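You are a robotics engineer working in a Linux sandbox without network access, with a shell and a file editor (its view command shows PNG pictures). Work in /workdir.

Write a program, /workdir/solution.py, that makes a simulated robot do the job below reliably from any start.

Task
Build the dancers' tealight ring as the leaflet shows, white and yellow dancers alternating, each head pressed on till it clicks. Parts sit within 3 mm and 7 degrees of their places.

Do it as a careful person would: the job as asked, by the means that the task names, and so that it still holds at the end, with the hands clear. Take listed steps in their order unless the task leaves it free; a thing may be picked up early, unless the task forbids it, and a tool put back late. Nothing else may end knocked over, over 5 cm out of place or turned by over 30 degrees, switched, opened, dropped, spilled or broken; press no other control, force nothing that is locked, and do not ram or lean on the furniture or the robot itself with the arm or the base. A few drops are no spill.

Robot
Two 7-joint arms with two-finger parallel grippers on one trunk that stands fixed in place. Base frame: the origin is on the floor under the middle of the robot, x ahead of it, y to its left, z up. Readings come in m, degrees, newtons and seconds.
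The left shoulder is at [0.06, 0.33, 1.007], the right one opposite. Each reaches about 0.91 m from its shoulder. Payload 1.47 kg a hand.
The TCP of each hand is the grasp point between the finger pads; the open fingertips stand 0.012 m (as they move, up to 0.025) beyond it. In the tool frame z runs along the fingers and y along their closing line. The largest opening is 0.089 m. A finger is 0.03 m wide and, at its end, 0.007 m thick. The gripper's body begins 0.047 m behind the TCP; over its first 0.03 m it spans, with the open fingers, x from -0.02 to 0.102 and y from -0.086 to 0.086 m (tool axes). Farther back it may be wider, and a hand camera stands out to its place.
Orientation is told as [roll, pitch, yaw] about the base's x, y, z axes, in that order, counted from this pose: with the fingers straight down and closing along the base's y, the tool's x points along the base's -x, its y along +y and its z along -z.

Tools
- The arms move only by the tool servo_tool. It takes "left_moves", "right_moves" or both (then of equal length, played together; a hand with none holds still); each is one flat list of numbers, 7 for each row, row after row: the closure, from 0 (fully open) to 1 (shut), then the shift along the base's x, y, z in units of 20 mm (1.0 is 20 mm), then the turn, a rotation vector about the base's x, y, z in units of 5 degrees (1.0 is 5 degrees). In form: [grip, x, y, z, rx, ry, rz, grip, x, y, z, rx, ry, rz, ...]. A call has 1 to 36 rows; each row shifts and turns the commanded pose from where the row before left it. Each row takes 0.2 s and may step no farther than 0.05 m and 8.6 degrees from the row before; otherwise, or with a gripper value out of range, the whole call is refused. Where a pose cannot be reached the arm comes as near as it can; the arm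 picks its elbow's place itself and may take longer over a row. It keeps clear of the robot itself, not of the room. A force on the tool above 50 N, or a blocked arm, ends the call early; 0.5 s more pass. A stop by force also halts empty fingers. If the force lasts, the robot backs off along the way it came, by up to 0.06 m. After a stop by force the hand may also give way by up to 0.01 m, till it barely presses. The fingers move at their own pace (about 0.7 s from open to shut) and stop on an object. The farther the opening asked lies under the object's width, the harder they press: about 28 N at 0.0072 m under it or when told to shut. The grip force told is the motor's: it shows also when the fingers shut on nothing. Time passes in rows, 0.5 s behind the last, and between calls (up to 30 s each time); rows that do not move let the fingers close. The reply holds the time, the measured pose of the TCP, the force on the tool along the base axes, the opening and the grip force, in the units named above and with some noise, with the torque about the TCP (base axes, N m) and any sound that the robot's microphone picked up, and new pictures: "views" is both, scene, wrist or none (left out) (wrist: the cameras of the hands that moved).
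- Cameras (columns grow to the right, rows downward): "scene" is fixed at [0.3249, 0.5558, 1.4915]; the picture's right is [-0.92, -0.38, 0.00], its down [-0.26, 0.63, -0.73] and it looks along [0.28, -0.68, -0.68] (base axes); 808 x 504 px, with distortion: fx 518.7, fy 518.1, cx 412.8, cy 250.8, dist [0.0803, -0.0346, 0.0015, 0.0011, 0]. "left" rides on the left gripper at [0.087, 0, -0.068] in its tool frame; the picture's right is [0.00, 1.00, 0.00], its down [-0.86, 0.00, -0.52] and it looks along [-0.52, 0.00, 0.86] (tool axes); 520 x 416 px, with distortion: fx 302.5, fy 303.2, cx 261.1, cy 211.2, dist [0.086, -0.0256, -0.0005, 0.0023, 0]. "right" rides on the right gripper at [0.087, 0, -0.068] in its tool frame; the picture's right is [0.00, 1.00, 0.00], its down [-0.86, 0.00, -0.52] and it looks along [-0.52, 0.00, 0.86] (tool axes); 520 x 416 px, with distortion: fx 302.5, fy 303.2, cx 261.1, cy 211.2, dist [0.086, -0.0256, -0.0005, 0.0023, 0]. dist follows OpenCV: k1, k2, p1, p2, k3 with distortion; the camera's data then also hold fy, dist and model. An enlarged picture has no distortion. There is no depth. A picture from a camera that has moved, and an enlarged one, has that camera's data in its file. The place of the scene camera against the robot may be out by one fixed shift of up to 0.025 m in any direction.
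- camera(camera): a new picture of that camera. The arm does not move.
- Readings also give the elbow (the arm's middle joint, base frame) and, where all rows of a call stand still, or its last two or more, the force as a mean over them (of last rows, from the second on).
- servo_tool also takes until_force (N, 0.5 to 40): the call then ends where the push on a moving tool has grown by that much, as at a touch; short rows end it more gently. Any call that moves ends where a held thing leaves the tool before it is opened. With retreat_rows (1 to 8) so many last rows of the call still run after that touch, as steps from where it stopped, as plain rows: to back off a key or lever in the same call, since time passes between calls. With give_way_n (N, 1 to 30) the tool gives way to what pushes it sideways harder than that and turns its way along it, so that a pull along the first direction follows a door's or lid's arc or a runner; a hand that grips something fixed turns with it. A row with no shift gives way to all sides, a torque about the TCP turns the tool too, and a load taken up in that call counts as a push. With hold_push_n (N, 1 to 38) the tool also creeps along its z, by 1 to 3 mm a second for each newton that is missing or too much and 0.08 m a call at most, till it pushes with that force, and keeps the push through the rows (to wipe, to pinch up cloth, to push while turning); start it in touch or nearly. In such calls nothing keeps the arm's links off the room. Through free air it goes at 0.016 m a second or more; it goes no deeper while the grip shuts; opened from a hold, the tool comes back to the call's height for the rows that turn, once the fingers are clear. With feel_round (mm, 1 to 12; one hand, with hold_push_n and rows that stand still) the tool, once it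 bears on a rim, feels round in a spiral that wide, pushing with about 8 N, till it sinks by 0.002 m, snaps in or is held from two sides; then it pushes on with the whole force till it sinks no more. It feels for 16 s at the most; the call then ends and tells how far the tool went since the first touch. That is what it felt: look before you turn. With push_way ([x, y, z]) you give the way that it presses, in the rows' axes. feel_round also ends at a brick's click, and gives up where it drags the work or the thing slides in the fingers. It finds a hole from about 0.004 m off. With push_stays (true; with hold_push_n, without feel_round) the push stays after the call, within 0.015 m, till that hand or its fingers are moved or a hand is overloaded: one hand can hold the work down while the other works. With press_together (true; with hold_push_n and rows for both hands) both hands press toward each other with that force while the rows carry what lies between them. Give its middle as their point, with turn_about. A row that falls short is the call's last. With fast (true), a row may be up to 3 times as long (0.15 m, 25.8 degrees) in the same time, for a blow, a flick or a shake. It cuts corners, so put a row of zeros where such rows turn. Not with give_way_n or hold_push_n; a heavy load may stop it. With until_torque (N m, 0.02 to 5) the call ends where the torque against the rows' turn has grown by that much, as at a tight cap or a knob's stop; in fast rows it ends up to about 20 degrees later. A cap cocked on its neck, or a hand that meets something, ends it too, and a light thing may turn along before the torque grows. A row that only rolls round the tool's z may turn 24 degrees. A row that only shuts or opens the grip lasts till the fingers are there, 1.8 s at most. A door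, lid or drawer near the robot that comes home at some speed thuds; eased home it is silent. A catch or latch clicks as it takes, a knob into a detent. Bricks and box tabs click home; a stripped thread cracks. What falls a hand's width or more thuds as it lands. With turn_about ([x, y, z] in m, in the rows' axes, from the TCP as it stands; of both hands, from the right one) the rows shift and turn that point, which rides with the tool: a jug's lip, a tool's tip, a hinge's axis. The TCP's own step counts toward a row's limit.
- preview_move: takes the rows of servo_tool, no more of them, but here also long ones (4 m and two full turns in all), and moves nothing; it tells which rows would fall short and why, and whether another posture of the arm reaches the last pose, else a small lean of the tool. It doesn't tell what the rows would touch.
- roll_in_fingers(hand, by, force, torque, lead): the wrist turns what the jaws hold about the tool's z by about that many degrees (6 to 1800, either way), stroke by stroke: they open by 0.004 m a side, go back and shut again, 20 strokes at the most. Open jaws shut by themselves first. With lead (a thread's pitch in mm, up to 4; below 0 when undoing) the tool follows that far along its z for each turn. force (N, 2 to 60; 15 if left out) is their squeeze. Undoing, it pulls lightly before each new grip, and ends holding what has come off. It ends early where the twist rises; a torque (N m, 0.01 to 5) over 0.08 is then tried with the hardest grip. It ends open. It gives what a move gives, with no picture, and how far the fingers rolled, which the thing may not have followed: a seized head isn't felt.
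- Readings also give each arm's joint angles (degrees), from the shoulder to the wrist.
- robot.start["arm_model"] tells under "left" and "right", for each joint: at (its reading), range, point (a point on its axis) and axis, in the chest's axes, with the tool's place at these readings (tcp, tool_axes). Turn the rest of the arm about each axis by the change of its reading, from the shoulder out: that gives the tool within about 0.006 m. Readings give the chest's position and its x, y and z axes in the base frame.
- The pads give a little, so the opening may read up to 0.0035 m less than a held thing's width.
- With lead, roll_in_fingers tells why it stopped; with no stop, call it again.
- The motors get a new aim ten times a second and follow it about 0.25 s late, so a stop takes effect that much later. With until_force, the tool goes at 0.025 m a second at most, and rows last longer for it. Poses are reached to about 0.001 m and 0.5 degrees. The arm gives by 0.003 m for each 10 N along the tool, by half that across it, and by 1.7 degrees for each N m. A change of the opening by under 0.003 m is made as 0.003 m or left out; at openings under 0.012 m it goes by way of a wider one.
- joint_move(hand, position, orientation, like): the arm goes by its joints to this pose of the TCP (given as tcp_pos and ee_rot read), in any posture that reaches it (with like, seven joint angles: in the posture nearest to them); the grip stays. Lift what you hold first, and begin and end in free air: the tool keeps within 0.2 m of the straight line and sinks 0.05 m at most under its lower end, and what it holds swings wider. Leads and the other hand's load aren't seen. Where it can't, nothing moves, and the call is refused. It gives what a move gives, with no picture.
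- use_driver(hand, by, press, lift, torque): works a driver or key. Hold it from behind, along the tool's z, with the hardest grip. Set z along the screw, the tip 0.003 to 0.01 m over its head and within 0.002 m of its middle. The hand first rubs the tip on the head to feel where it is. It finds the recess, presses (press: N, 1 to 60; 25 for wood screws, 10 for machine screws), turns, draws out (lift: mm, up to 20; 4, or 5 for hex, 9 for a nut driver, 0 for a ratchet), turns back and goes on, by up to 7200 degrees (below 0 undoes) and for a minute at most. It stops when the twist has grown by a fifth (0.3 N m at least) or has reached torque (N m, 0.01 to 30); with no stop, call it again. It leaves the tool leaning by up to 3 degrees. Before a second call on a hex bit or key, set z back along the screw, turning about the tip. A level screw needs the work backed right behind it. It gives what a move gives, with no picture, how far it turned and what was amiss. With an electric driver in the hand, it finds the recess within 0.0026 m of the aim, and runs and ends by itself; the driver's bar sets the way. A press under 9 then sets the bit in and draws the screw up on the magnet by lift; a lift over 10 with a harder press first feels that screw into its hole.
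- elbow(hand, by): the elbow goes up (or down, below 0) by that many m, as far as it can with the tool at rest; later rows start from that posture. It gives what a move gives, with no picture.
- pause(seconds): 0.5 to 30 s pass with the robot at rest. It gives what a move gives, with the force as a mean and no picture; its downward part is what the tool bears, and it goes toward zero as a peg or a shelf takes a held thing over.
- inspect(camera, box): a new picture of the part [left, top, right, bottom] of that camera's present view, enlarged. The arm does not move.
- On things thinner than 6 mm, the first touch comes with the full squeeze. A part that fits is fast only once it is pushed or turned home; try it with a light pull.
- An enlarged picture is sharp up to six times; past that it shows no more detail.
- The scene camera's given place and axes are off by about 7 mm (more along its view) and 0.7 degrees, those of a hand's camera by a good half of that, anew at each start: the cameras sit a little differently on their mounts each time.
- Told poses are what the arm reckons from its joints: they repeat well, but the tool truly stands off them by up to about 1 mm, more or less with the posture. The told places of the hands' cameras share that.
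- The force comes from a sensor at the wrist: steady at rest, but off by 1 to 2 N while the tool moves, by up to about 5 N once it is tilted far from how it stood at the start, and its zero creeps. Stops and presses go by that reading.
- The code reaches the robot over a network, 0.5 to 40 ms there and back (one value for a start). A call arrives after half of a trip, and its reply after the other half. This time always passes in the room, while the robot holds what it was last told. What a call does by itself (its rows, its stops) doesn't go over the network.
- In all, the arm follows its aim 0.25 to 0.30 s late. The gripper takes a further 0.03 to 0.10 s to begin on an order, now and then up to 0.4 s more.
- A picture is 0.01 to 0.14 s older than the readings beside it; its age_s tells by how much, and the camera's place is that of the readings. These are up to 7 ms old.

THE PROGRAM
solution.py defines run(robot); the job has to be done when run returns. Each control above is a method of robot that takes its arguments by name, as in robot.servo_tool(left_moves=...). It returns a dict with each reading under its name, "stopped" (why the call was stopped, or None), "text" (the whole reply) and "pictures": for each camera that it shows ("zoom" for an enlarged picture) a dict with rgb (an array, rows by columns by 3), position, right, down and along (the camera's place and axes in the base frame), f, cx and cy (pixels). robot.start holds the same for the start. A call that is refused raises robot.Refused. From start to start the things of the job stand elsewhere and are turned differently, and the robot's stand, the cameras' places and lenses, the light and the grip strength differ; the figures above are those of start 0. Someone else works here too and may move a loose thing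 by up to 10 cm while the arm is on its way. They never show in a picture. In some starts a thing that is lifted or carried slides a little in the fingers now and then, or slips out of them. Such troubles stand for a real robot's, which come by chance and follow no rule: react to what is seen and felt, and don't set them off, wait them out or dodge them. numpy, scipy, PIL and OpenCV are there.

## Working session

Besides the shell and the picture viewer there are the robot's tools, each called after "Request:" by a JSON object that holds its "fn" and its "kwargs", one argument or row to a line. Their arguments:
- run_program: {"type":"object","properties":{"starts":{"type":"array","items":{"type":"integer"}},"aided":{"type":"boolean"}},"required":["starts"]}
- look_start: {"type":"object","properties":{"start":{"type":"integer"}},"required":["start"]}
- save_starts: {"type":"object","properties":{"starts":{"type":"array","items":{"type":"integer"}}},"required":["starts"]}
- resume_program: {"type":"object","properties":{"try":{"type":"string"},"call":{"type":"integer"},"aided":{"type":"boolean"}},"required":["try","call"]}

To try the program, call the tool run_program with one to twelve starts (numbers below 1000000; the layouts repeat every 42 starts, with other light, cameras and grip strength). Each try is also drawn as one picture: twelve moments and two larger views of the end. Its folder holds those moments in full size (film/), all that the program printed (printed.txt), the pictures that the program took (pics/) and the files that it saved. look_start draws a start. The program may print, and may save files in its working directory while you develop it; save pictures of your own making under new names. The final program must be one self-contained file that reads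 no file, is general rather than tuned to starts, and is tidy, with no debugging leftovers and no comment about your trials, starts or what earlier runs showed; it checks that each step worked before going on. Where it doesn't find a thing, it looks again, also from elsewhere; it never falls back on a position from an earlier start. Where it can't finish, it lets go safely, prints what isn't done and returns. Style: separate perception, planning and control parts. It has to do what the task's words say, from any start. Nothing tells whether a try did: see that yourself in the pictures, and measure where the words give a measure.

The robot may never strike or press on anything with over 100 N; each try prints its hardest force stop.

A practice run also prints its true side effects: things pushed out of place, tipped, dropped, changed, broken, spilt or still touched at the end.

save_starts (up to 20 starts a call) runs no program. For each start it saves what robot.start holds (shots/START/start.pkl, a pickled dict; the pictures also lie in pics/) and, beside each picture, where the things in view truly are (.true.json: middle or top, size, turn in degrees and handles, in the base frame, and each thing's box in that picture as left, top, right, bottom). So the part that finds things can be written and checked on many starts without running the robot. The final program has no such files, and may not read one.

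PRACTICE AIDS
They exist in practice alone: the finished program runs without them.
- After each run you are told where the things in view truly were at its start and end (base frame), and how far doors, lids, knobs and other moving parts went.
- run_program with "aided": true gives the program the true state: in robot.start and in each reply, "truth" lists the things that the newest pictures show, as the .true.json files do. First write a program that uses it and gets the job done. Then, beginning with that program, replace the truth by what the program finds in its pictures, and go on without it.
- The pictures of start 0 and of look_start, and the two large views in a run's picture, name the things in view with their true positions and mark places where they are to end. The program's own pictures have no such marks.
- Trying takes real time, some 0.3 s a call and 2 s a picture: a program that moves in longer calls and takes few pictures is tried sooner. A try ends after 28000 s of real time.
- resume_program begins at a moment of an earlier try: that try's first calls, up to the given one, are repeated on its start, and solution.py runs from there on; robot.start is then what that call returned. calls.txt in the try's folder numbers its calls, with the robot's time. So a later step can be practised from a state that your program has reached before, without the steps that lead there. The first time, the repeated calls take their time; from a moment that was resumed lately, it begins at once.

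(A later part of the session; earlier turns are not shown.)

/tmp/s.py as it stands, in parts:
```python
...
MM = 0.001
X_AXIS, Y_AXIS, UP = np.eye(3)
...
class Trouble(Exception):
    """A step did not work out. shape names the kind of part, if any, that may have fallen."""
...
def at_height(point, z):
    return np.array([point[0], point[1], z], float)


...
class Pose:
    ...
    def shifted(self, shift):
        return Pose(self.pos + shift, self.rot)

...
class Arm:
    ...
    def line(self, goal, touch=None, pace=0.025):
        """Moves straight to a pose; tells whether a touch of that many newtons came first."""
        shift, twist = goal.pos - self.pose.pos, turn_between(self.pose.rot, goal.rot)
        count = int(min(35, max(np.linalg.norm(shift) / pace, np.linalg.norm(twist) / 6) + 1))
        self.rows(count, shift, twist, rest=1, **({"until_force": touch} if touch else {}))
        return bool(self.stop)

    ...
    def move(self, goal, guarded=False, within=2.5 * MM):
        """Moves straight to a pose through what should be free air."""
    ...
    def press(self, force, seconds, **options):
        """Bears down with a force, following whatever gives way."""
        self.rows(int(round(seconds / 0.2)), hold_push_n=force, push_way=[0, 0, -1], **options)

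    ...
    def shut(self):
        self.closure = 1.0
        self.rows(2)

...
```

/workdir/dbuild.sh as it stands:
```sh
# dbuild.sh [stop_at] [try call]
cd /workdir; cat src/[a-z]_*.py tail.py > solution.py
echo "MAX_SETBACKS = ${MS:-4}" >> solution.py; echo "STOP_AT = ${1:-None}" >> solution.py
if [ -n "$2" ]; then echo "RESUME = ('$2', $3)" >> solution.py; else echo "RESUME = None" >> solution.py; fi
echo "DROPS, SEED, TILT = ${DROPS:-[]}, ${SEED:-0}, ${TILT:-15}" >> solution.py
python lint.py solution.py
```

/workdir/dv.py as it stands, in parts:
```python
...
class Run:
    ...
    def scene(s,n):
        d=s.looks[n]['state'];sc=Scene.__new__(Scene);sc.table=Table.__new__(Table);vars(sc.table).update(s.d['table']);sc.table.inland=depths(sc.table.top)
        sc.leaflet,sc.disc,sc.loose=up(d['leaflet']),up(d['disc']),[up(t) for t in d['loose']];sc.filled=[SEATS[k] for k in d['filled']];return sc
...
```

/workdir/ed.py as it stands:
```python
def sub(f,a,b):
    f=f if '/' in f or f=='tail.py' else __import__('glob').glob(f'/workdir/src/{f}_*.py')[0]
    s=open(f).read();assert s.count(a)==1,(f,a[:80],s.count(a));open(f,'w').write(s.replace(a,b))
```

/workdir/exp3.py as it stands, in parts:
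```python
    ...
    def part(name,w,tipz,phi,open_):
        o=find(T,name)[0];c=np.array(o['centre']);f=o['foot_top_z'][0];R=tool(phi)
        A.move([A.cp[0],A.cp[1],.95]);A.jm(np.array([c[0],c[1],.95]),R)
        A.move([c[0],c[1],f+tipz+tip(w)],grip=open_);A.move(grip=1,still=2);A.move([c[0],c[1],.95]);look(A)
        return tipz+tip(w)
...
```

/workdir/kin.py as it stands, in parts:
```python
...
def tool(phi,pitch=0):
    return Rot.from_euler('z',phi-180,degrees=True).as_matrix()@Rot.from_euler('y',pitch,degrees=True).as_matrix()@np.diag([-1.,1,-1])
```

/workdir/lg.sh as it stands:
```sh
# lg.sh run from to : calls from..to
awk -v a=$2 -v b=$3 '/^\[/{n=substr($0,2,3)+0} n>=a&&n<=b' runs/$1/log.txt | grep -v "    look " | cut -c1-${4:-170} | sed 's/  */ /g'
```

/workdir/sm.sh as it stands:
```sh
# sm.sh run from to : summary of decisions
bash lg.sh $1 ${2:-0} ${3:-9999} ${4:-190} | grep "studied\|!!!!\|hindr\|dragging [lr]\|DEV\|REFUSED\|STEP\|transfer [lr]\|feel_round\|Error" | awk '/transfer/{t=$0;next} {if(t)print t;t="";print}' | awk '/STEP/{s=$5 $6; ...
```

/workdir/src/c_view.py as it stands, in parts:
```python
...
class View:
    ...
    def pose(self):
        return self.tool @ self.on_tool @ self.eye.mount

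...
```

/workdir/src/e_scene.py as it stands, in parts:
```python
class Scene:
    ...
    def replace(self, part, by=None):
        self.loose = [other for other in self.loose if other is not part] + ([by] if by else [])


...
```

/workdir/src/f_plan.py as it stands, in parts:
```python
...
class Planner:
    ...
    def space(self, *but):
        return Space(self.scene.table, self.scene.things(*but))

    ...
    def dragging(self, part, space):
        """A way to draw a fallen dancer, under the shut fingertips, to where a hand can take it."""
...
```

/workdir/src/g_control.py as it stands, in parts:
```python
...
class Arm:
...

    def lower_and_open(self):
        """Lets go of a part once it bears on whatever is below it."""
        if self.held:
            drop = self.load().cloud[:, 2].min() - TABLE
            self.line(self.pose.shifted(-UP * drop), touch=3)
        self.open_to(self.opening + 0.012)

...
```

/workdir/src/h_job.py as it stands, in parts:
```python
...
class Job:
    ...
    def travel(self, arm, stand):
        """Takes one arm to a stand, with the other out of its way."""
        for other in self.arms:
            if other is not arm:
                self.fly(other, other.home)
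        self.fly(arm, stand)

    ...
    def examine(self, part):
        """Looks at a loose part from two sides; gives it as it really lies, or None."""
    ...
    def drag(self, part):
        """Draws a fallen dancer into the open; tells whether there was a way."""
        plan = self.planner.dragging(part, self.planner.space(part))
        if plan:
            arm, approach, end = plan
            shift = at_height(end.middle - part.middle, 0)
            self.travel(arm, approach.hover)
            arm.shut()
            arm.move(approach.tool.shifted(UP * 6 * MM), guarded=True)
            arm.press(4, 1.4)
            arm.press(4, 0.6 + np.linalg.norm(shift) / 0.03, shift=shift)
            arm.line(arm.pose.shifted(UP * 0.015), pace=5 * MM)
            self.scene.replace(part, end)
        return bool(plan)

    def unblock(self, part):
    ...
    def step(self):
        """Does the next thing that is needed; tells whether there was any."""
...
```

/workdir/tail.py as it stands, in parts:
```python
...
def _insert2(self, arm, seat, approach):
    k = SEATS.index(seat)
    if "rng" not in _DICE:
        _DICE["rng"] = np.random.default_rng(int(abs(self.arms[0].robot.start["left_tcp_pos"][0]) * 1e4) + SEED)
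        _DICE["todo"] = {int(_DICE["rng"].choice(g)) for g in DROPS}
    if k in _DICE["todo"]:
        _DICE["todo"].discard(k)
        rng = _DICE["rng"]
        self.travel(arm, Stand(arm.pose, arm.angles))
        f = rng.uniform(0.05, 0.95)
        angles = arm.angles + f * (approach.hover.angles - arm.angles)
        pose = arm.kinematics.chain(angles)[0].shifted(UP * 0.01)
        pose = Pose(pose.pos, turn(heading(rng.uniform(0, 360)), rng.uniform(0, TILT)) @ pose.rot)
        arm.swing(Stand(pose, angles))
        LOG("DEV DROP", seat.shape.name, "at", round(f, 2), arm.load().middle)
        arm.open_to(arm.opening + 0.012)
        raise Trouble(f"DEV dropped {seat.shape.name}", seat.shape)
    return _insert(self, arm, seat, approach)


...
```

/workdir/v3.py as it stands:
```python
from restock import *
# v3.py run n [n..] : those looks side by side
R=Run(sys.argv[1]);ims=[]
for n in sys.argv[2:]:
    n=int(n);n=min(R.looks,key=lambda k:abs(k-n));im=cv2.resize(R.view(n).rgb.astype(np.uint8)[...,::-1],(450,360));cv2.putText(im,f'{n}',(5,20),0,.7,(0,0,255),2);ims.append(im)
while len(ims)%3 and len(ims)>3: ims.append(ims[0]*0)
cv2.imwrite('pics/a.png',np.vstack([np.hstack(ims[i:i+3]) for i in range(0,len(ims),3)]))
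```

```bash
cd /workdir && bash sm.sh 024_start88 | cut -c1-190; grep -A14 "dragging left" runs/024_start88/log.txt | grep "servo" | cut -c1-190 | head -6
```

```text
[209 0.0] ==== STEP filled 3
[238 402.3] studied white dancer [0.6812 0.0798 0.7538] lean 85.0 yaw 19.3 sc 0.81 | err [-0.8 0.8 0.8] tilt 85 yaw -161.0 
[238 402.3] dragging left [[0.679 0.085 0.788] tilt 0 cam 60 c2] by [ 0.03 0. -0.01] 
[250 432.4] studied white dancer [0.7177 0.088 0.7914] lean 13.2 yaw 58.3 sc 0.08 | err [30.7 9. 39.4] tilt 86 yaw -157.0 
[254 441.3] studied white dancer [0.5712 0.2426 0.792 ] lean 0.2 yaw 80.6 sc 0.69 | err [0.2 0.6 1. ] tilt 0 yaw -99.0 
[254 441.3] transfer left grip [ 0. 0. 82.] pitch 0 open 0.028 [[0.571 0.243 0.83 ] tilt 0 cam -99 c3] [[0.655 0.04 0.83 ] tilt 0 cam -84 c2] 
[264 455.5] !!!! TROUBLE the white dancer slipped out of the fingers @ fill/pick/rise/move/line/rows/call
[293 528.9] studied white dancer [0.6868 0.0799 0.752 ] lean 85.7 yaw 23.1 sc 0.80 | err [-0.2 0.9 0. ] tilt 86 yaw -157.0 
[293 528.9] dragging left [[0.684 0.085 0.785] tilt 0 cam -165 c8] by [ 0.019 -0.007 -0.008] 
[304 557.9] studied white dancer [0.6935 0.0779 0.7446] lean 90.2 yaw 28.2 sc 0.83 | err [0.5 0.9 0.6] tilt 90 yaw -152.0 
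[304 557.9] dragging left [[0.691 0.083 0.773] tilt 0 cam 105 c27] by [ 0.02 -0.003 -0.001] 
[315 585.8] studied white dancer [0.7103 0.0742 0.744 ] lean 90.0 yaw 28.1 sc 0.81 | err [ 0.3 1.2 -0. ] tilt 90 yaw -152.0 
[315 585.8] transfer left grip [ 0. 24. 13.] pitch -90 open 0.042 [[0.696 0.101 0.768] tilt 0 cam 118 c78] [[0.497 0.142 0.768] tilt 0 cam -0 c42] 
[339 623.5] studied white dancer [0.4674 0.1425 0.7444] lean 89.9 yaw -90.5 sc 0.78 | err [0.4 0.5 0.4] tilt 90 yaw 89.0 
[339 623.5] transfer right grip [ 0. -23. 59.] pitch 60 open 0.072 [[0.452 0.143 0.767] tilt 30 cam 179 c34] [[ 0.532 -0.427 0.799] tilt 60 cam -90 c45] 
[364 666.0] studied white dancer [ 0.5329 -0.4506 0.7832] lean 0.1 yaw -0.1 sc 0.79 | err [0.9 0.4 0.2] tilt 0 yaw -180.0 
[364 666.0] transfer right grip [ 0. 0. 82.] pitch 0 open 0.028 [[ 0.533 -0.451 0.821] tilt 0 cam 180 c66] [[0.655 0.04 0.83 ] tilt 0 cam 96 c55] 
[385 699.4] ==== STEP filled 4
[390 708.1] studied white dancer [0.5712 0.2432 0.7915] lean 0.1 yaw 82.1 sc 0.72 | err [0.2 0.2 0.5] tilt 0 yaw -98.0 
[390 708.1] transfer left grip [ 0. 0. 82.] pitch 0 open 0.028 [[0.571 0.243 0.83 ] tilt 0 cam -98 c3] [[0.559 0.083 0.83 ] tilt 0 cam 36 c17] 
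[412 736.4] ==== STEP filled 5
[416 741.7] studied white dancer [0.6549 0.3202 0.7923] lean 0.2 yaw 80.5 sc 0.67 | err [-0.1 0.2 1.3] tilt 0 yaw -99.0 
[416 741.7] transfer left grip [ 0. 0. 82.] pitch 0 open 0.028 [[0.655 0.32 0.831] tilt 0 cam 80 c3] [[ 0.569 -0.022 0.83 ] tilt 0 cam -24 c16] 
[437 766.7] ==== STEP filled 6
[240  413.6]     . servo l 2r g1.00 d[0. 0. 0.]  -> [0.6787 0.0843 0.8858] F [-0.1  0.   0. ] w 0.0  
[241  418.0]     . servo l 5r g1.00 d[   0.6    0.7 -114.5] {'until_force': 8} -> [0.6792 0.085  0.7946] F [-0.2  0.3  0.1] w 0.0  
[242  420.0]     . servo l 7r g1.00 d[0. 0. 0.] {'hold_push_n': 4} -> [0.6799 0.085  0.7874] F [-0.3  0.6  3.5] w 0.0  
[243  422.2]     . servo l 8r g1.00 d[30.  0.  0.] {'hold_push_n': 4} -> [0.71   0.0851 0.7771] F [-0.3  0.2  0. ] w 0.0  
[244  423.8]     . servo l 5r g1.00 d[ 0.   0.  18.8]  -> [0.7096 0.0849 0.7923] F [-0.2  0.2 -0.2] w 0.0  
[245  425.4]     . servo l 5r g1.00 d[  0.    0.  116.2]  -> [0.7092 0.0854 0.8849] F [-0.2  0.1  0.2] w 0.0  
```

```bash
cd /workdir && cat > x.py <<'EOF'
from ed import sub
sub('h','''        """Draws a fallen dancer into the open; tells whether there was a way."""
        plan = self.planner.dragging(part, self.planner.space(part))
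        if plan:
            arm, approach, end = plan
            shift = at_height(end.middle - part.middle, 0)
            self.travel(arm, approach.hover)
            arm.shut()
            arm.move(approach.tool.shifted(UP * 6 * MM), guarded=True)
            arm.press(4, 1.4)
            arm.press(4, 0.6 + np.linalg.norm(shift) / 0.03, shift=shift)
            arm.line(arm.pose.shifted(UP * 0.015), pace=5 * MM)
            self.scene.replace(part, end)
        return bool(plan)
''','''        """Draws a fallen dancer into the open; tells whether there was a way."""
        plan = self.planner.dragging(part, self.planner.space(part))
        if plan:
            arm, approach, end = plan
            self.travel(arm, approach.hover)
            arm.shut()
            arm.move(approach.tool.shifted(UP * 6 * MM), guarded=True)
            arm.wipe(at_height(end.middle - part.middle, 0))
            self.scene.replace(part, end)
            if not self.examine(end):
                raise Trouble(f"the {part.shape.name} did not follow the fingertips", part.shape)
        return bool(plan)
''')
sub('g','''    def lower_and_open(self):''','''    def wipe(self, shift):
        """Bears lightly on what is below and goes sideways, slowly enough to follow it down a step."""
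        pieces = int(np.linalg.norm(shift) / 0.012) + 1
        self.press(5, 1.6)
        for _ in range(pieces):
            self.press(5, 1.6, shift=shift / pieces)
        self.line(self.pose.shifted(UP * 0.015), pace=5 * MM)

    def lower_and_open(self):''')
sub('tail.py','''        f = rng.uniform(0.05, 0.95)
''','''        f = float(np.clip(rng.uniform(-0.45, 1.08), 0, 1))
''')
EOF
python x.py; MS=14 DROPS="[[0,1,2],[3,4,5],[6,7,8],[9]]" SEED=2 TILT=6 bash dbuild.sh 10
```

```text
(no output)
```

Request:
{"fn": "run_program", "kwargs": {
  "starts": [101,102,103,126,127,128,129,130,131,132,133,134],
  "aided": true
}}

```text
start 101: the program ran to its end; ended at 1478 s after 688 calls; force stops 0; side effects: none; picture: runs/025_start101/film.png
truly, at the start (base frame, m): slotted disc middle [0.575, -0.007, 0.749], turned -82.0 degrees; dancer middle [0.46, 0.269, 0.791], turned -89.0 degrees; dancer middle [0.53, 0.271, 0.791], turned -89.0 degrees; dancer middle [0.6, 0.272, 0.791], turned -89.0 degrees; dancer middle [0.601, 0.182, 0.791], turned -89.0 degrees; dancer middle [0.531, 0.181, 0.791], turned -89.0 degrees; dancer middle [0.461, 0.179, 0.791], turned -89.0 degrees; brass holder middle [0.41, 0.08, 0.752], turned -26.0 degrees; battery tealight middle [0.407, -0.433, 0.763], turned 134.0 degrees; clear tube shade middle [0.62, -0.28, 0.785], turned -90.0 degrees; bead head middle [0.678, -0.195, 0.749], turned -13.0 degrees; bead head middle [0.586, -0.483, 0.749], turned 39.0 degrees; bead head middle [0.431, -0.209, 0.749], turned 49.0 degrees; bead head middle [0.392, 0.015, 0.749], turned -3.0 degrees; bead head middle [0.52, -0.28, 0.757], turned -90.0 degrees; bead head middle [0.683, -0.382, 0.749], turned 57.0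 degrees
truly, at the end (base frame, m): slotted disc middle [0.575, -0.007, 0.749], turned -82.0 degrees; dancer middle [0.46, 0.269, 0.791], turned -89.0 degrees; dancer middle [0.53, 0.271, 0.791], turned -89.0 degrees; dancer middle [0.6, 0.272, 0.791], turned -89.0 degrees; dancer middle [0.601, 0.182, 0.791], turned -89.0 degrees; dancer middle [0.531, 0.181, 0.791], turned -89.0 degrees; dancer middle [0.461, 0.179, 0.791], turned -89.0 degrees; brass holder middle [0.575, -0.006, 0.76], turned -3.0 degrees; battery tealight middle [0.574, 0.002, 0.783], turned -175.0 degrees; clear tube shade middle [0.62, -0.28, 0.785], turned -90.0 degrees; bead head middle [0.586, -0.483, 0.749], turned 39.0 degrees; bead head middle [0.431, -0.209, 0.749], turned 49.0 degrees; bead head middle [0.392, 0.015, 0.749], turned -3.0 degrees; bead head middle [0.52, -0.28, 0.757], turned -90.0 degrees; bead head middle [0.683, -0.382, 0.749], turned 57.0 degrees; board of dancers middle [0.531, 0.226, 0.749], turned -89.0 degrees
filled 0 calls 688 clock 1478.2 real 2664

start 102: the program ran to its end; ended at 781 s after 542 calls; force stops 0; side effects: none; picture: runs/025_start102/film.png
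truly, at the start (base frame, m): slotted disc middle [0.514, 0.155, 0.749], turned -117.0 degrees; dancer middle [0.419, 0.431, 0.791], turned -94.0 degrees; dancer middle [0.489, 0.426, 0.791], turned -94.0 degrees; dancer middle [0.559, 0.421, 0.791], turned -94.0 degrees; dancer middle [0.552, 0.331, 0.791], turned -94.0 degrees; dancer middle [0.482, 0.336, 0.791], turned -94.0 degrees; dancer middle [0.412, 0.342, 0.791], turned -94.0 degrees; brass holder middle [0.354, -0.111, 0.752], turned 89.0 degrees; battery tealight middle [0.568, -0.328, 0.763], turned -176.0 degrees; clear tube shade middle [0.432, -0.238, 0.783], turned -94.0 degrees; bead head middle [0.654, -0.162, 0.749], turned -62.0 degrees; bead head middle [0.346, -0.165, 0.749], turned 173.0 degrees; bead head middle [0.347, -0.049, 0.749], turned 107.0 degrees; bead head middle [0.47, -0.13, 0.757], turned -90.0 degrees; bead head middle [0.655, -0.058, 0.749], turned -13.0 degrees; board of lamp parts middle [0.5, -0.13, 0.744], turned -90.0 degrees
truly, at the end (base frame, m): slotted disc middle [0.515, 0.155, 0.749], turned -117.0 degrees; dancer middle [0.566, 0.189, 0.791], turned 123.0 degrees; dancer middle [0.57, 0.128, 0.791], turned -117.0 degrees; dancer middle [0.519, 0.094, 0.791], turned -177.0 degrees; dancer middle [0.464, 0.121, 0.791], turned 123.0 degrees; dancer middle [0.46, 0.182, 0.791], turned -116.0 degrees; dancer middle [0.511, 0.216, 0.791], turned -177.0 degrees; brass holder middle [0.515, 0.155, 0.76], turned 118.0 degrees; battery tealight middle [0.516, 0.156, 0.775], turned -123.0 degrees; clear tube shade middle [0.515, 0.156, 0.795], turned -134.0 degrees; bead head middle [0.654, -0.162, 0.749], turned -62.0 degrees; bead head middle [0.346, -0.165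, 0.749], turned 173.0 degrees; bead head middle [0.566, 0.189, 0.834], turned -150.0 degrees; bead head middle [0.353, -0.017, 0.75], turned 37.0 degrees; bead head middle [0.47, -0.13, 0.757], turned -90.0 degrees; bead head middle [0.655, -0.058, 0.749], turned -13.0 degrees
Not done: 5 x head still to be fitted.
filled 10 calls 542 clock 781.0 real 1220

start 103: the program ran to its end; ended at 1402 s after 640 calls; force stops 0; side effects: none; picture: runs/025_start103/film.png
truly, at the start (base frame, m): slotted disc middle [0.617, 0.004, 0.749], turned -86.0 degrees; dancer middle [0.524, 0.274, 0.791], turned -86.0 degrees; dancer middle [0.594, 0.279, 0.791], turned -86.0 degrees; dancer middle [0.663, 0.284, 0.791], turned -86.0 degrees; dancer middle [0.67, 0.194, 0.791], turned -86.0 degrees; dancer middle [0.6, 0.189, 0.791], turned -86.0 degrees; dancer middle [0.53, 0.184, 0.791], turned -86.0 degrees; brass holder middle [0.46, -0.062, 0.752], turned 161.0 degrees; battery tealight middle [0.829, -0.385, 0.763], turned -58.0 degrees; clear tube shade middle [0.586, -0.453, 0.777], turned -170.0 degrees; bead head middle [0.439, -0.16, 0.749], turned 172.0 degrees; bead head middle [0.433, 0.031, 0.749], turned -41.0 degrees; bead head middle [0.445, -0.271, 0.749], turned 172.0 degrees; bead head middle [0.657, -0.401, 0.749], turned -159.0 degrees; bead head middle [0.586, -0.27, 0.757], turned -90.0 degrees; bead head middle [0.462, -0.364, 0.749], turned 127.0 degrees
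truly, at the end (base frame, m): slotted disc middle [0.603, 0.012, 0.749], turned -87.0 degrees; dancer middle [0.629, 0.096, 0.772], turned -85.0 degrees; dancer middle [0.594, 0.279, 0.791], turned -86.0 degrees; dancer middle [0.57, 0.063, 0.791], turned 33.0 degrees; dancer middle [0.67, 0.194, 0.791], turned -86.0 degrees; dancer middle [0.664, 0.015, 0.791], turned -87.0 degrees; dancer middle [0.53, 0.184, 0.791], turned -86.0 degrees; brass holder middle [0.604, 0.012, 0.76], turned 148.0 degrees; battery tealight middle [0.603, 0.011, 0.775], turned -11.0 degrees; clear tube shade middle [0.604, 0.013, 0.795], turned -118.0 degrees; bead head middle [0.439, -0.16, 0.749], turned 172.0 degrees; bead head middle [0.433, 0.031, 0.749], turned -41.0 degrees; bead head middle [0.445, -0.271, 0.749], turned 172.0 degrees; bead head middle [0.657, -0.401, 0.749], turned -159.0 degrees; bead head middle [0.586, -0.27, 0.757], turned -90.0 degrees; bead head middle [0.462, -0.364, 0.749], turned 127.0 degrees
filled 5 calls 640 clock 1402.1 real 3924

start 126: the program ran to its end; ended at 1088 s after 722 calls; force stops 0; side effects: ring head3 on the floor; picture: runs/025_start126/film.png
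truly, at the start (base frame, m): slotted disc middle [0.687, -0.029, 0.749], turned -83.0 degrees; dancer middle [0.555, 0.28, 0.791], turned -86.0 degrees; dancer middle [0.624, 0.285, 0.791], turned -86.0 degrees; dancer middle [0.694, 0.29, 0.791], turned -86.0 degrees; dancer middle [0.7, 0.2, 0.791], turned -86.0 degrees; dancer middle [0.631, 0.195, 0.791], turned -86.0 degrees; dancer middle [0.561, 0.19, 0.791], turned -86.0 degrees; brass holder middle [0.582, -0.452, 0.752], turned 9.0 degrees; battery tealight middle [0.844, -0.287, 0.763], turned -162.0 degrees; clear tube shade middle [0.672, -0.438, 0.777], turned 91.0 degrees; bead head middle [0.502, -0.212, 0.749], turned 164.0 degrees; bead head middle [0.555, -0.097, 0.749], turned 107.0 degrees; bead head middle [0.509, -0.144, 0.749], turned 168.0 degrees; bead head middle [0.857, -0.383, 0.749], turned -52.0 degrees; bead head middle [0.633, -0.272, 0.757], turned -87.0 degrees; bead head middle [0.498, -0.29, 0.749], turned 33.0 degrees
truly, at the end (base frame, m): slotted disc middle [0.603, 0.013, 0.749], turned -84.0 degrees; dancer middle [0.663, 0.02, 0.791], turned -84.0 degrees; dancer middle [0.639, -0.036, 0.791], turned 36.0 degrees; dancer middle [0.578, -0.043, 0.791], turned -24.0 degrees; dancer middle [0.542, 0.007, 0.791], turned -84.0 degrees; dancer middle [0.567, 0.063, 0.791], turned 36.0 degrees; dancer middle [0.628, 0.069, 0.791], turned -24.0 degrees; brass holder middle [0.603, 0.013, 0.76], turned 71.0 degrees; battery tealight middle [0.603, 0.013, 0.775], turned 175.0 degrees; clear tube shade middle [0.603, 0.014, 0.795], turned 130.0 degrees; bead head middle [0.502, -0.212, 0.749], turned 164.0 degrees; bead head middle [0.555, -0.097, 0.749], turned 107.0 degrees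; bead head middle [0.509, -0.144, 0.749], turned 168.0 degrees; bead head middle [0.663, 0.02, 0.834], turned 71.0 degrees; board of lamp parts middle [0.663, -0.27, 0.744], turned -87.0 degrees
Not done: 5 x head still to be fitted.
filled 10 calls 722 clock 1088.4 real 1916

start 127: the program ran to its end; ended at 893 s after 600 calls; force stops 0; side effects: none; picture: runs/025_start127/film.png
truly, at the start (base frame, m): slotted disc middle [0.492, 0.018, 0.749], turned -73.0 degrees; dancer middle [0.405, 0.316, 0.791], turned -81.0 degrees; dancer middle [0.474, 0.327, 0.791], turned -81.0 degrees; dancer middle [0.543, 0.338, 0.791], turned -81.0 degrees; dancer middle [0.558, 0.249, 0.791], turned -81.0 degrees; dancer middle [0.489, 0.238, 0.791], turned -81.0 degrees; dancer middle [0.42, 0.227, 0.791], turned -81.0 degrees; brass holder middle [0.345, 0.04, 0.752], turned 33.0 degrees; battery tealight middle [0.527, -0.3, 0.77], turned -89.0 degrees; clear tube shade middle [0.572, -0.238, 0.785], turned -89.0 degrees; bead head middle [0.349, -0.193, 0.749], turned -91.0 degrees; bead head middle [0.699, -0.319, 0.749], turned -121.0 degrees; bead head middle [0.658, -0.378, 0.749], turned -146.0 degrees; bead head middle [0.341, -0.267, 0.749], turned 2.0 degrees; bead head middle [0.472, -0.238, 0.757], turned -89.0 degrees; bead head middle [0.506, -0.387, 0.749], turned -143.0 degrees
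truly, at the end (base frame, m): slotted disc middle [0.492, 0.018, 0.749], turned -73.0 degrees; dancer middle [0.551, 0.036, 0.791], turned -73.0 degrees; dancer middle [0.506, 0.078, 0.791], turned -13.0 degrees; dancer middle [0.479, -0.042, 0.791], turned -12.0 degrees; dancer middle [0.537, -0.023, 0.791], turned 47.0 degrees; dancer middle [0.447, 0.059, 0.791], turned 47.0 degrees; dancer middle [0.434, 0.0, 0.791], turned -73.0 degrees; brass holder middle [0.492, 0.019, 0.76], turned 69.0 degrees; battery tealight middle [0.492, 0.018, 0.775], turned -101.0 degrees; clear tube shade middle [0.493, 0.018, 0.795], turned -72.0 degrees; bead head middle [0.349, -0.193, 0.749], turned -91.0 degrees; bead head middle [0.699, -0.319, 0.749], turned -121.0 degrees; bead head middle [0.737, -0.406, 0.75], turned -109.0 degrees; bead head middle [0.551, 0.036, 0.834], turned 93.0 degrees; bead head middle [0.472, -0.238, 0.757], turned -89.0 degrees; bead head middle [0.506, -0.387, 0.749], turned -143.0 degrees
Not done: 5 x head still to be fitted.
filled 10 calls 600 clock 893.4 real 1745

start 128: the program ran to its end; ended at 1691 s after 868 calls; force stops 0; side effects: none; picture: runs/025_start128/film.png
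truly, at the start (base frame, m): slotted disc middle [0.542, 0.091, 0.749], turned -97.0 degrees; dancer middle [0.466, 0.387, 0.791], turned -97.0 degrees; dancer middle [0.536, 0.378, 0.791], turned -97.0 degrees; dancer middle [0.605, 0.369, 0.791], turned -97.0 degrees; dancer middle [0.593, 0.28, 0.791], turned -97.0 degrees; dancer middle [0.524, 0.289, 0.791], turned -97.0 degrees; dancer middle [0.455, 0.298, 0.791], turned -97.0 degrees; brass holder middle [0.485, -0.328, 0.752], turned -151.0 degrees; battery tealight middle [0.404, 0.012, 0.763], turned -62.0 degrees; clear tube shade middle [0.632, -0.371, 0.777], turned 91.0 degrees; bead head middle [0.384, -0.129, 0.749], turned -63.0 degrees; bead head middle [0.378, -0.252, 0.749], turned 12.0 degrees; bead head middle [0.722, -0.177, 0.749], turned 46.0 degrees; bead head middle [0.56, -0.263, 0.757], turned 24.0 degrees; bead head middle [0.52, -0.18, 0.757], turned -90.0 degrees; bead head middle [0.428, -0.115, 0.749], turned -91.0 degrees
truly, at the end (base frame, m): slotted disc middle [0.543, 0.091, 0.749], turned -97.0 degrees; dancer middle [0.579, 0.139, 0.791], turned 143.0 degrees; dancer middle [0.54, 0.035, 0.799], turned 77.0 degrees; dancer middle [0.569, 0.032, 0.792], turned 23.0 degrees; dancer middle [0.505, 0.042, 0.791], turned 143.0 degrees; dancer middle [0.482, 0.098, 0.791], turned 83.0 degrees; dancer middle [0.519, 0.147, 0.791], turned -157.0 degrees; brass holder middle [0.543, 0.091, 0.76], turned -149.0 degrees; battery tealight middle [0.544, 0.091, 0.775], turned -42.0 degrees; clear tube shade middle [0.544, 0.091, 0.795], turned 139.0 degrees; bead head middle [0.384, -0.129, 0.749], turned -63.0 degrees; bead head middle [0.378, -0.252, 0.749], turned 12.0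 degrees; bead head middle [0.722, -0.177, 0.749], turned 46.0 degrees; bead head middle [0.56, -0.263, 0.757], turned 24.0 degrees; bead head middle [0.52, -0.18, 0.757], turned -90.0 degrees; bead head middle [0.428, -0.115, 0.749], turned -91.0 degrees
filled 7 calls 868 clock 1690.7 real 4550

start 129: the program ran to its end; ended at 1261 s after 594 calls; force stops 0; side effects: none; picture: runs/025_start129/film.png
truly, at the start (base frame, m): slotted disc middle [0.618, 0.009, 0.749], turned -83.0 degrees; dancer middle [0.509, 0.33, 0.791], turned -93.0 degrees; dancer middle [0.579, 0.327, 0.791], turned -93.0 degrees; dancer middle [0.649, 0.324, 0.791], turned -93.0 degrees; dancer middle [0.644, 0.234, 0.791], turned -93.0 degrees; dancer middle [0.574, 0.237, 0.791], turned -93.0 degrees; dancer middle [0.505, 0.24, 0.791], turned -93.0 degrees; brass holder middle [0.452, -0.231, 0.752], turned -137.0 degrees; battery tealight middle [0.666, -0.384, 0.763], turned 118.0 degrees; clear tube shade middle [0.682, -0.224, 0.785], turned -94.0 degrees; bead head middle [0.849, -0.256, 0.749], turned 121.0 degrees; bead head middle [0.44, -0.344, 0.749], turned 58.0 degrees; bead head middle [0.461, -0.301, 0.749], turned -132.0 degrees; bead head middle [0.457, -0.141, 0.749], turned -32.0 degrees; bead head middle [0.583, -0.218, 0.757], turned -94.0 degrees; bead head middle [0.642, -0.314, 0.757], turned -23.0 degrees
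truly, at the end (base frame, m): slotted disc middle [0.608, 0.021, 0.749], turned -83.0 degrees; dancer middle [0.668, 0.029, 0.791], turned 97.0 degrees; dancer middle [0.579, 0.327, 0.791], turned -93.0 degrees; dancer middle [0.646, 0.289, 0.791], turned -95.0 degrees; dancer middle [0.644, 0.232, 0.792], turned -93.0 degrees; dancer middle [0.57, 0.07, 0.791], turned 37.0 degrees; dancer middle [0.505, 0.24, 0.791], turned -93.0 degrees; brass holder middle [0.608, 0.022, 0.76], turned -109.0 degrees; battery tealight middle [0.609, 0.022, 0.775], turned -169.0 degrees; clear tube shade middle [0.609, 0.022, 0.795], turned -70.0 degrees; bead head middle [0.44, -0.344, 0.749], turned 58.0 degrees; bead head middle [0.461, -0.301, 0.749], turned -132.0 degrees; bead head middle [0.457, -0.141, 0.749], turned -32.0 degrees; bead head middle [0.583, -0.218, 0.757], turned -94.0 degrees; bead head middle [0.642, -0.314, 0.757], turned -23.0 degrees; board of dancers middle [0.577, 0.282, 0.749], turned -93.0 degrees
filled 5 calls 594 clock 1261.0 real 3876

start 130: the program ran to its end; ended at 1273 s after 597 calls; force stops 0; side effects: none; picture: runs/025_start130/film.png
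truly, at the start (base frame, m): slotted disc middle [0.594, 0.033, 0.749], turned -84.0 degrees; dancer middle [0.516, 0.342, 0.791], turned -99.0 degrees; dancer middle [0.586, 0.331, 0.791], turned -99.0 degrees; dancer middle [0.655, 0.32, 0.791], turned -99.0 degrees; dancer middle [0.64, 0.231, 0.791], turned -99.0 degrees; dancer middle [0.571, 0.242, 0.791], turned -99.0 degrees; dancer middle [0.502, 0.253, 0.791], turned -99.0 degrees; brass holder middle [0.792, -0.245, 0.752], turned 90.0 degrees; battery tealight middle [0.457, -0.402, 0.763], turned 89.0 degrees; clear tube shade middle [0.761, -0.342, 0.777], turned -52.0 degrees; bead head middle [0.458, -0.062, 0.749], turned -83.0 degrees; bead head middle [0.659, -0.423, 0.749], turned 33.0 degrees; bead head middle [0.461, -0.244, 0.749], turned -155.0 degrees; bead head middle [0.44, 0.054, 0.749], turned -165.0 degrees; bead head middle [0.572, -0.241, 0.757], turned -89.0 degrees; bead head middle [0.68, -0.368, 0.749], turned -63.0 degrees
truly, at the end (base frame, m): slotted disc middle [0.594, 0.033, 0.749], turned -84.0 degrees; dancer middle [0.655, 0.039, 0.791], turned 96.0 degrees; dancer middle [0.586, 0.331, 0.791], turned -99.0 degrees; dancer middle [0.575, -0.008, 0.794], turned 156.0 degrees; dancer middle [0.64, 0.231, 0.791], turned -99.0 degrees; dancer middle [0.559, 0.083, 0.791], turned 35.0 degrees; dancer middle [0.502, 0.253, 0.791], turned -99.0 degrees; brass holder middle [0.595, 0.033, 0.76], turned 126.0 degrees; battery tealight middle [0.595, 0.032, 0.775], turned 134.0 degrees; clear tube shade middle [0.595, 0.033, 0.795], turned -20.0 degrees; bead head middle [0.458, -0.062, 0.749], turned -83.0 degrees; bead head middle [0.659, -0.423, 0.749], turned 33.0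 degrees; bead head middle [0.461, -0.244, 0.749], turned -155.0 degrees; bead head middle [0.44, 0.054, 0.749], turned -165.0 degrees; bead head middle [0.572, -0.241, 0.757], turned -89.0 degrees; bead head middle [0.68, -0.368, 0.749], turned -63.0 degrees
filled 5 calls 597 clock 1272.8 real 3949

start 131: the program ran to its end; ended at 1418 s after 718 calls; force stops 0; side effects: none; picture: runs/025_start131/film.png
truly, at the start (base frame, m): slotted disc middle [0.489, 0.049, 0.749], turned -102.0 degrees; dancer middle [0.439, 0.342, 0.791], turned -103.0 degrees; dancer middle [0.507, 0.327, 0.791], turned -103.0 degrees; dancer middle [0.575, 0.312, 0.791], turned -103.0 degrees; dancer middle [0.555, 0.224, 0.791], turned -103.0 degrees; dancer middle [0.487, 0.239, 0.791], turned -103.0 degrees; dancer middle [0.419, 0.255, 0.791], turned -103.0 degrees; brass holder middle [0.352, -0.164, 0.752], turned 40.0 degrees; battery tealight middle [0.342, -0.307, 0.763], turned -59.0 degrees; clear tube shade middle [0.427, -0.399, 0.777], turned -67.0 degrees; bead head middle [0.353, 0.038, 0.749], turned 41.0 degrees; bead head middle [0.362, -0.225, 0.749], turned 168.0 degrees; bead head middle [0.63, -0.139, 0.749], turned 4.0 degrees; bead head middle [0.701, -0.212, 0.749], turned 85.0 degrees; bead head middle [0.47, -0.23, 0.757], turned -90.0 degrees; bead head middle [0.593, -0.416, 0.749], turned 153.0 degrees
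truly, at the end (base frame, m): slotted disc middle [0.489, 0.049, 0.749], turned -102.0 degrees; dancer middle [0.435, 0.27, 0.776], turned -85.0 degrees; dancer middle [0.507, 0.327, 0.791], turned -103.0 degrees; dancer middle [0.43, 0.062, 0.791], turned 78.0 degrees; dancer middle [0.555, 0.224, 0.791], turned -103.0 degrees; dancer middle [0.53, 0.093, 0.791], turned 138.0 degrees; dancer middle [0.415, 0.256, 0.792], turned -103.0 degrees; brass holder middle [0.489, 0.049, 0.76], turned 33.0 degrees; battery tealight middle [0.489, 0.048, 0.775], turned -11.0 degrees; clear tube shade middle [0.49, 0.049, 0.795], turned -4.0 degrees; bead head middle [0.353, 0.038, 0.749], turned 41.0 degrees; bead head middle [0.362, -0.225, 0.749], turned 168.0 degrees; bead head middle [0.63, -0.139, 0.749], turned 4.0 degrees; bead head middle [0.701, -0.212, 0.749], turned 85.0 degrees; bead head middle [0.47, -0.23, 0.757], turned -90.0 degrees; bead head middle [0.593, -0.416, 0.749], turned 153.0 degrees
filled 5 calls 718 clock 1418.4 real 3907

start 132: the program ran to its end; ended at 854 s after 583 calls; force stops 0; side effects: none; picture: runs/025_start132/film.png
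truly, at the start (base frame, m): slotted disc middle [0.521, -0.044, 0.749], turned -85.0 degrees; dancer middle [0.407, 0.279, 0.791], turned -88.0 degrees; dancer middle [0.477, 0.281, 0.791], turned -88.0 degrees; dancer middle [0.547, 0.284, 0.791], turned -88.0 degrees; dancer middle [0.55, 0.194, 0.791], turned -88.0 degrees; dancer middle [0.48, 0.191, 0.791], turned -88.0 degrees; dancer middle [0.41, 0.189, 0.791], turned -88.0 degrees; brass holder middle [0.524, -0.202, 0.76], turned -78.0 degrees; battery tealight middle [0.45, -0.395, 0.767], turned -28.0 degrees; clear tube shade middle [0.58, -0.253, 0.785], turned -78.0 degrees; bead head middle [0.405, -0.239, 0.757], turned 62.0 degrees; bead head middle [0.359, -0.15, 0.749], turned 76.0 degrees; bead head middle [0.356, -0.346, 0.749], turned 68.0 degrees; bead head middle [0.345, -0.021, 0.749], turned 105.0 degrees; bead head middle [0.482, -0.274, 0.757], turned -78.0 degrees; bead head middle [0.631, -0.388, 0.749], turned 3.0 degrees
truly, at the end (base frame, m): slotted disc middle [0.521, -0.044, 0.749], turned -84.0 degrees; dancer middle [0.582, -0.039, 0.791], turned -84.0 degrees; dancer middle [0.546, 0.011, 0.791], turned -24.0 degrees; dancer middle [0.485, 0.005, 0.791], turned 36.0 degrees; dancer middle [0.556, -0.094, 0.791], turned 35.0 degrees; dancer middle [0.496, -0.1, 0.791], turned -24.0 degrees; dancer middle [0.46, -0.051, 0.791], turned -84.0 degrees; brass holder middle [0.521, -0.044, 0.76], turned -29.0 degrees; battery tealight middle [0.521, -0.043, 0.775], turned 80.0 degrees; clear tube shade middle [0.522, -0.044, 0.795], turned -50.0 degrees; bead head middle [0.405, -0.239, 0.757], turned 62.0 degrees; bead head middle [0.358, -0.156, 0.749], turned 78.0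 degrees; bead head middle [0.409, -0.062, 0.749], turned 72.0 degrees; bead head middle [0.345, -0.021, 0.749], turned 105.0 degrees; bead head middle [0.482, -0.274, 0.757], turned -78.0 degrees; bead head middle [0.582, -0.039, 0.834], turned 145.0 degrees
Not done: 5 x head still to be fitted.
filled 10 calls 583 clock 853.8 real 1563

start 133: the program ran to its end; ended at 1162 s after 592 calls; force stops 0; side effects: ring dancer0 is still touched; picture: runs/025_start133/film.png
truly, at the start (base frame, m): slotted disc middle [0.553, 0.14, 0.749], turned -97.0 degrees; dancer middle [0.473, 0.421, 0.791], turned -85.0 degrees; dancer middle [0.543, 0.428, 0.791], turned -85.0 degrees; dancer middle [0.613, 0.434, 0.791], turned -85.0 degrees; dancer middle [0.621, 0.345, 0.791], turned -85.0 degrees; dancer middle [0.552, 0.338, 0.791], turned -85.0 degrees; dancer middle [0.482, 0.331, 0.791], turned -85.0 degrees; brass holder middle [0.749, -0.158, 0.752], turned 77.0 degrees; battery tealight middle [0.399, -0.159, 0.763], turned 84.0 degrees; clear tube shade middle [0.425, -0.323, 0.777], turned 110.0 degrees; bead head middle [0.394, -0.084, 0.749], turned 172.0 degrees; bead head middle [0.408, 0.177, 0.749], turned 54.0 degrees; bead head middle [0.686, -0.308, 0.749], turned 76.0 degrees; bead head middle [0.577, -0.327, 0.749], turned 68.0 degrees; bead head middle [0.52, -0.13, 0.757], turned -90.0 degrees; bead head middle [0.609, -0.215, 0.757], turned 5.0 degrees
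truly, at the end (base frame, m): slotted disc middle [0.553, 0.14, 0.749], turned -97.0 degrees; dancer middle [0.578, 0.084, 0.904], turned 23.0 degrees; dancer middle [0.543, 0.428, 0.791], turned -85.0 degrees; dancer middle [0.493, 0.147, 0.791], turned 83.0 degrees; dancer middle [0.621, 0.345, 0.791], turned -85.0 degrees; dancer middle [0.59, 0.189, 0.791], turned -37.0 degrees; brass holder middle [0.553, 0.14, 0.76], turned 99.0 degrees; battery tealight middle [0.554, 0.14, 0.775], turned -12.0 degrees; clear tube shade middle [0.554, 0.141, 0.795], turned 151.0 degrees; bead head middle [0.394, -0.084, 0.749], turned 172.0 degrees; bead head middle [0.408, 0.177, 0.749], turned 54.0 degrees; bead head middle [0.686, -0.308, 0.749], turned 76.0 degrees; bead head middle [0.577, -0.327, 0.749], turned 68.0 degrees; bead head middle [0.52, -0.13, 0.757], turned -90.0 degrees; bead head middle [0.609, -0.215, 0.757], turned 5.0 degrees; board of lamp parts middle [0.55, -0.13, 0.744], turned -90.0 degrees
filled 5 calls 592 clock 1161.6 real 3280

start 134: the program ran to its end; ended at 1252 s after 633 calls; force stops 0; side effects: none; picture: runs/025_start134/film.png
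truly, at the start (base frame, m): slotted disc middle [0.537, 0.111, 0.749], turned -101.0 degrees; dancer middle [0.455, 0.434, 0.791], turned -86.0 degrees; dancer middle [0.525, 0.439, 0.791], turned -86.0 degrees; dancer middle [0.595, 0.444, 0.791], turned -86.0 degrees; dancer middle [0.602, 0.355, 0.791], turned -86.0 degrees; dancer middle [0.532, 0.349, 0.791], turned -86.0 degrees; dancer middle [0.462, 0.344, 0.791], turned -86.0 degrees; brass holder middle [0.385, 0.068, 0.752], turned -78.0 degrees; battery tealight middle [0.396, -0.03, 0.763], turned 28.0 degrees; clear tube shade middle [0.632, -0.126, 0.785], turned -91.0 degrees; bead head middle [0.401, 0.189, 0.749], turned 121.0 degrees; bead head middle [0.483, -0.248, 0.749], turned 11.0 degrees; bead head middle [0.37, -0.099, 0.749], turned -147.0 degrees; bead head middle [0.736, -0.197, 0.749], turned 135.0 degrees; bead head middle [0.532, -0.124, 0.757], turned -91.0 degrees; bead head middle [0.41, -0.21, 0.749], turned -64.0 degrees
truly, at the end (base frame, m): slotted disc middle [0.537, 0.111, 0.749], turned -101.0 degrees; dancer middle [0.455, 0.434, 0.791], turned -86.0 degrees; dancer middle [0.525, 0.439, 0.791], turned -86.0 degrees; dancer middle [0.595, 0.444, 0.791], turned -86.0 degrees; dancer middle [0.602, 0.355, 0.791], turned -86.0 degrees; dancer middle [0.532, 0.349, 0.791], turned -86.0 degrees; dancer middle [0.462, 0.344, 0.791], turned -86.0 degrees; brass holder middle [0.538, 0.111, 0.76], turned -58.0 degrees; battery tealight middle [0.537, 0.112, 0.775], turned 46.0 degrees; clear tube shade middle [0.745, -0.134, 0.766], turned -99.0 degrees; bead head middle [0.483, -0.248, 0.749], turned 11.0 degrees; bead head middle [0.37, -0.099, 0.749], turned -147.0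 degrees; bead head middle [0.532, -0.124, 0.757], turned -91.0 degrees; bead head middle [0.41, -0.21, 0.749], turned -64.0 degrees; board of lamp parts middle [0.562, -0.125, 0.744], turned -91.0 degrees
Not done: 1 x tube still to be fitted.
Not done: 3 x white dancer still to be fitted.
Not done: 3 x yellow dancer still to be fitted.
Not done: 6 x head still to be fitted.
filled 2 calls 633 clock 1252.0 real 2118
```

```bash
cd /workdir; for s in 101 134; do echo "== $s"; bash sm.sh 025_start$s 0 9999 170 | awk '/DEV DROP/{buf=""} {buf=buf "\n" $0} END{print buf}' | head -24 | cut -c1-165; done
```

```text
== 101

[125 186.6] DEV DROP tealight at 1.0 [ 0.5756 -0.0068 0.8847]
[126 188.5] !!!! TROUBLE DEV dropped tealight @ fill/_insert2
[157 264.8] studied tealight [ 0.5824 -0.4754 0.7687] lean 6.5 yaw 1.1 sc 0.00 | err [ 8.4 -477.4 -14.3] tilt 86 yaw -175.0 
[161 269.6] studied tealight [ 0.5847 -0.4834 0.755 ] lean 145.5 yaw 28.8 sc 0.00 | err [ 10.7 -485.4 -28. ] tilt 86 yaw -175.0 
[165 274.6] studied tealight [0.5306 0.1861 0.7642] lean 134.3 yaw -145.6 sc 0.40 | err [-43.4 184.1 -18.8] tilt 86 yaw -175.0 
[165 274.6] ==== STEP filled 0
[169 280.7] studied holder [ 0.5783 -0.0119 0.762 ] lean 92.9 yaw 63.2 sc 0.10 | err [ 3.3 -5.9 2. ] tilt 0 yaw -3.0 
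[169 280.7] !!!! TROUBLE no loose holder is in sight @ fill/choose
[199 357.9] studied holder [0.6071 0.1826 0.7632] lean 90.1 yaw -99.3 sc 0.39 | err [ 32.1 188.6 3.2] tilt 0 yaw -3.0 
[204 366.3] studied holder [ 0.6223 -0.2816 0.7474] lean 177.8 yaw -3.0 sc 0.40 | err [ 47.3 -275.6 -12.6] tilt 0 yaw -3.0 
[209 379.9] studied holder [0.4554 0.1777 0.7623] lean 87.6 yaw -3.6 sc 0.46 | err [-119.6 183.7 2.3] tilt 0 yaw -3.0 
[214 386.8] studied holder [ 0.4699 -0.2238 0.7619] lean 90.4 yaw 107.5 sc 0.17 | err [-105.1 -217.8 1.9] tilt 0 yaw -3.0 
[214 386.8] !!!! TROUBLE no loose holder is in sight @ fill/choose
[244 464.3] studied holder [0.4541 0.179 0.7653] lean 89.2 yaw -66.0 sc 0.48 | err [-120.9 185. 5.3] tilt 0 yaw -3.0 
[249 475.0] studied holder [0.4547 0.1808 0.7647] lean 87.7 yaw 46.7 sc 0.41 | err [-120.3 186.8 4.7] tilt 0 yaw -3.0 
[253 482.3] studied holder [ 0.5758 -0.0052 0.7677] lean 174.8 yaw 3.4 sc 0.79 | err [0.8 0.8 7.7] tilt 0 yaw -3.0 
[257 488.6] studied holder [ 0.5769 -0.0041 0.7643] lean 12.7 yaw -3.9 sc 0.81 | err [1.9 1.9 4.3] tilt 0 yaw -3.0 
[257 488.6] hindrances [('tealight', array([ 0.58, -0.01, 0.78]), False)] 
[261 495.4] studied tealight [0.5743 0.0026 0.7816] lean 86.9 yaw 4.6 sc 0.88 | err [ 0.3 0.6 -1.4] tilt 86 yaw -175.0 
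[261 495.4] !!!! TROUBLE no hand can take the holder @ fill/unblock
[291 558.0] studied holder [0.453 0.1772 0.7696] lean 91.9 yaw 164.2 sc 0.53 | err [-122. 183.2 9.6] tilt 0 yaw -3.0 
[295 563.4] studied holder [0.4523 0.1784 0.7811] lean 89.9 yaw 78.4 sc 0.44 | err [-122.7 184.4 21.1] tilt 0 yaw -3.0 
[299 569.5] studied holder [0.6083 0.1813 0.7645] lean 87.5 yaw -53.1 sc 0.44 | err [ 33.3 187.3 4.5] tilt 0 yaw -3.0 
== 134

[117 168.4] DEV DROP tube at 0.0 [ 0.6345 -0.1265 0.9038]
[118 169.6] !!!! TROUBLE DEV dropped tube @ fill/_insert2
[147 224.0] studied tube [0.5741 0.4455 0.7671] lean 94.3 yaw 156.5 sc 0.43 | err [-170.9 579.5 1.1] tilt 90 yaw -99.0 
[151 228.1] studied tube [0.4942 0.4353 0.785 ] lean 90.7 yaw -137.8 sc 0.22 | err [-250.8 569.3 19. ] tilt 90 yaw -99.0 
[155 237.4] studied tube [0.5765 0.3575 0.7838] lean 95.3 yaw 163.7 sc 0.26 | err [-168.5 491.5 17.8] tilt 90 yaw -99.0 
[160 247.7] studied tube [ 0.7458 -0.1343 0.7661] lean 89.9 yaw 80.6 sc 0.87 | err [ 0.8 -0.3 0.1] tilt 90 yaw -99.0 
[160 247.7] hindrances [('head', array([ 0.74, -0.2 , 0.76]), False), ('head', array([ 0.65, -0.21, 0.75]), False)] 
[164 253.1] studied head [ 0.7357 -0.1988 0.7485] lean 0.0 yaw -5.0 sc 0.80 | err [-0.3 -1.8 -0.5] tilt 0 yaw 135.0 
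[164 253.1] transfer right grip [ 0. 0. 28.] pitch 0 open 0.039 [[ 0.736 -0.199 0.767] tilt 0 cam -95 c3] [[ 0.638 -0.31 0.768] tilt 0 cam -0 c0] 
[187 283.6] studied tube [ 0.7459 -0.1342 0.766 ] lean 89.9 yaw 78.9 sc 0.87 | err [ 0.9 -0.2 0. ] tilt 90 yaw -99.0 
[187 283.6] hindrances [('head', array([ 0.65, -0.21, 0.75]), False)] 
[192 289.2] studied head [ 0.655 -0.2113 0.7481] lean 90.0 yaw -1.4 sc 0.39 | err [17. 97.7 -0.9] tilt 0 yaw -129.0 
[196 297.4] studied tube [ 0.7458 -0.1341 0.7662] lean 90.2 yaw 83.2 sc 0.90 | err [ 0.8 -0.1 0.2] tilt 90 yaw -99.0 
[196 297.4] hindrances [] 
[196 297.4] !!!! TROUBLE no hand can take the tube @ fill/unblock
[225 360.8] studied tube [0.579 0.4465 0.7755] lean 90.4 yaw -76.8 sc 0.28 | err [-166. 580.5 9.5] tilt 90 yaw -99.0 
[229 366.8] studied tube [0.48 0.4332 0.7741] lean 88.3 yaw -54.2 sc 0.31 | err [-265. 567.2 8.1] tilt 90 yaw -99.0 
[233 373.0] studied tube [0.4895 0.4378 0.7667] lean 90.5 yaw 143.6 sc 0.32 | err [-255.5 571.8 0.7] tilt 90 yaw -99.0 
[238 385.5] studied tube [ 0.7457 -0.1343 0.7659] lean 89.6 yaw 79.6 sc 0.89 | err [ 0.7 -0.3 -0.1] tilt 90 yaw -99.0 
[238 385.5] hindrances [] 
[238 385.5] !!!! TROUBLE no hand can take the tube @ fill/unblock
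[267 450.2] studied tube [0.4794 0.4346 0.7733] lean 88.9 yaw -8.9 sc 0.32 | err [-265.6 568.6 7.3] tilt 90 yaw -99.0 
[271 454.7] studied tube [0.4843 0.3473 0.7746] lean 88.2 yaw 52.8 sc 0.29 | err [-260.7 481.3 8.6] tilt 90 yaw -99.0 
```

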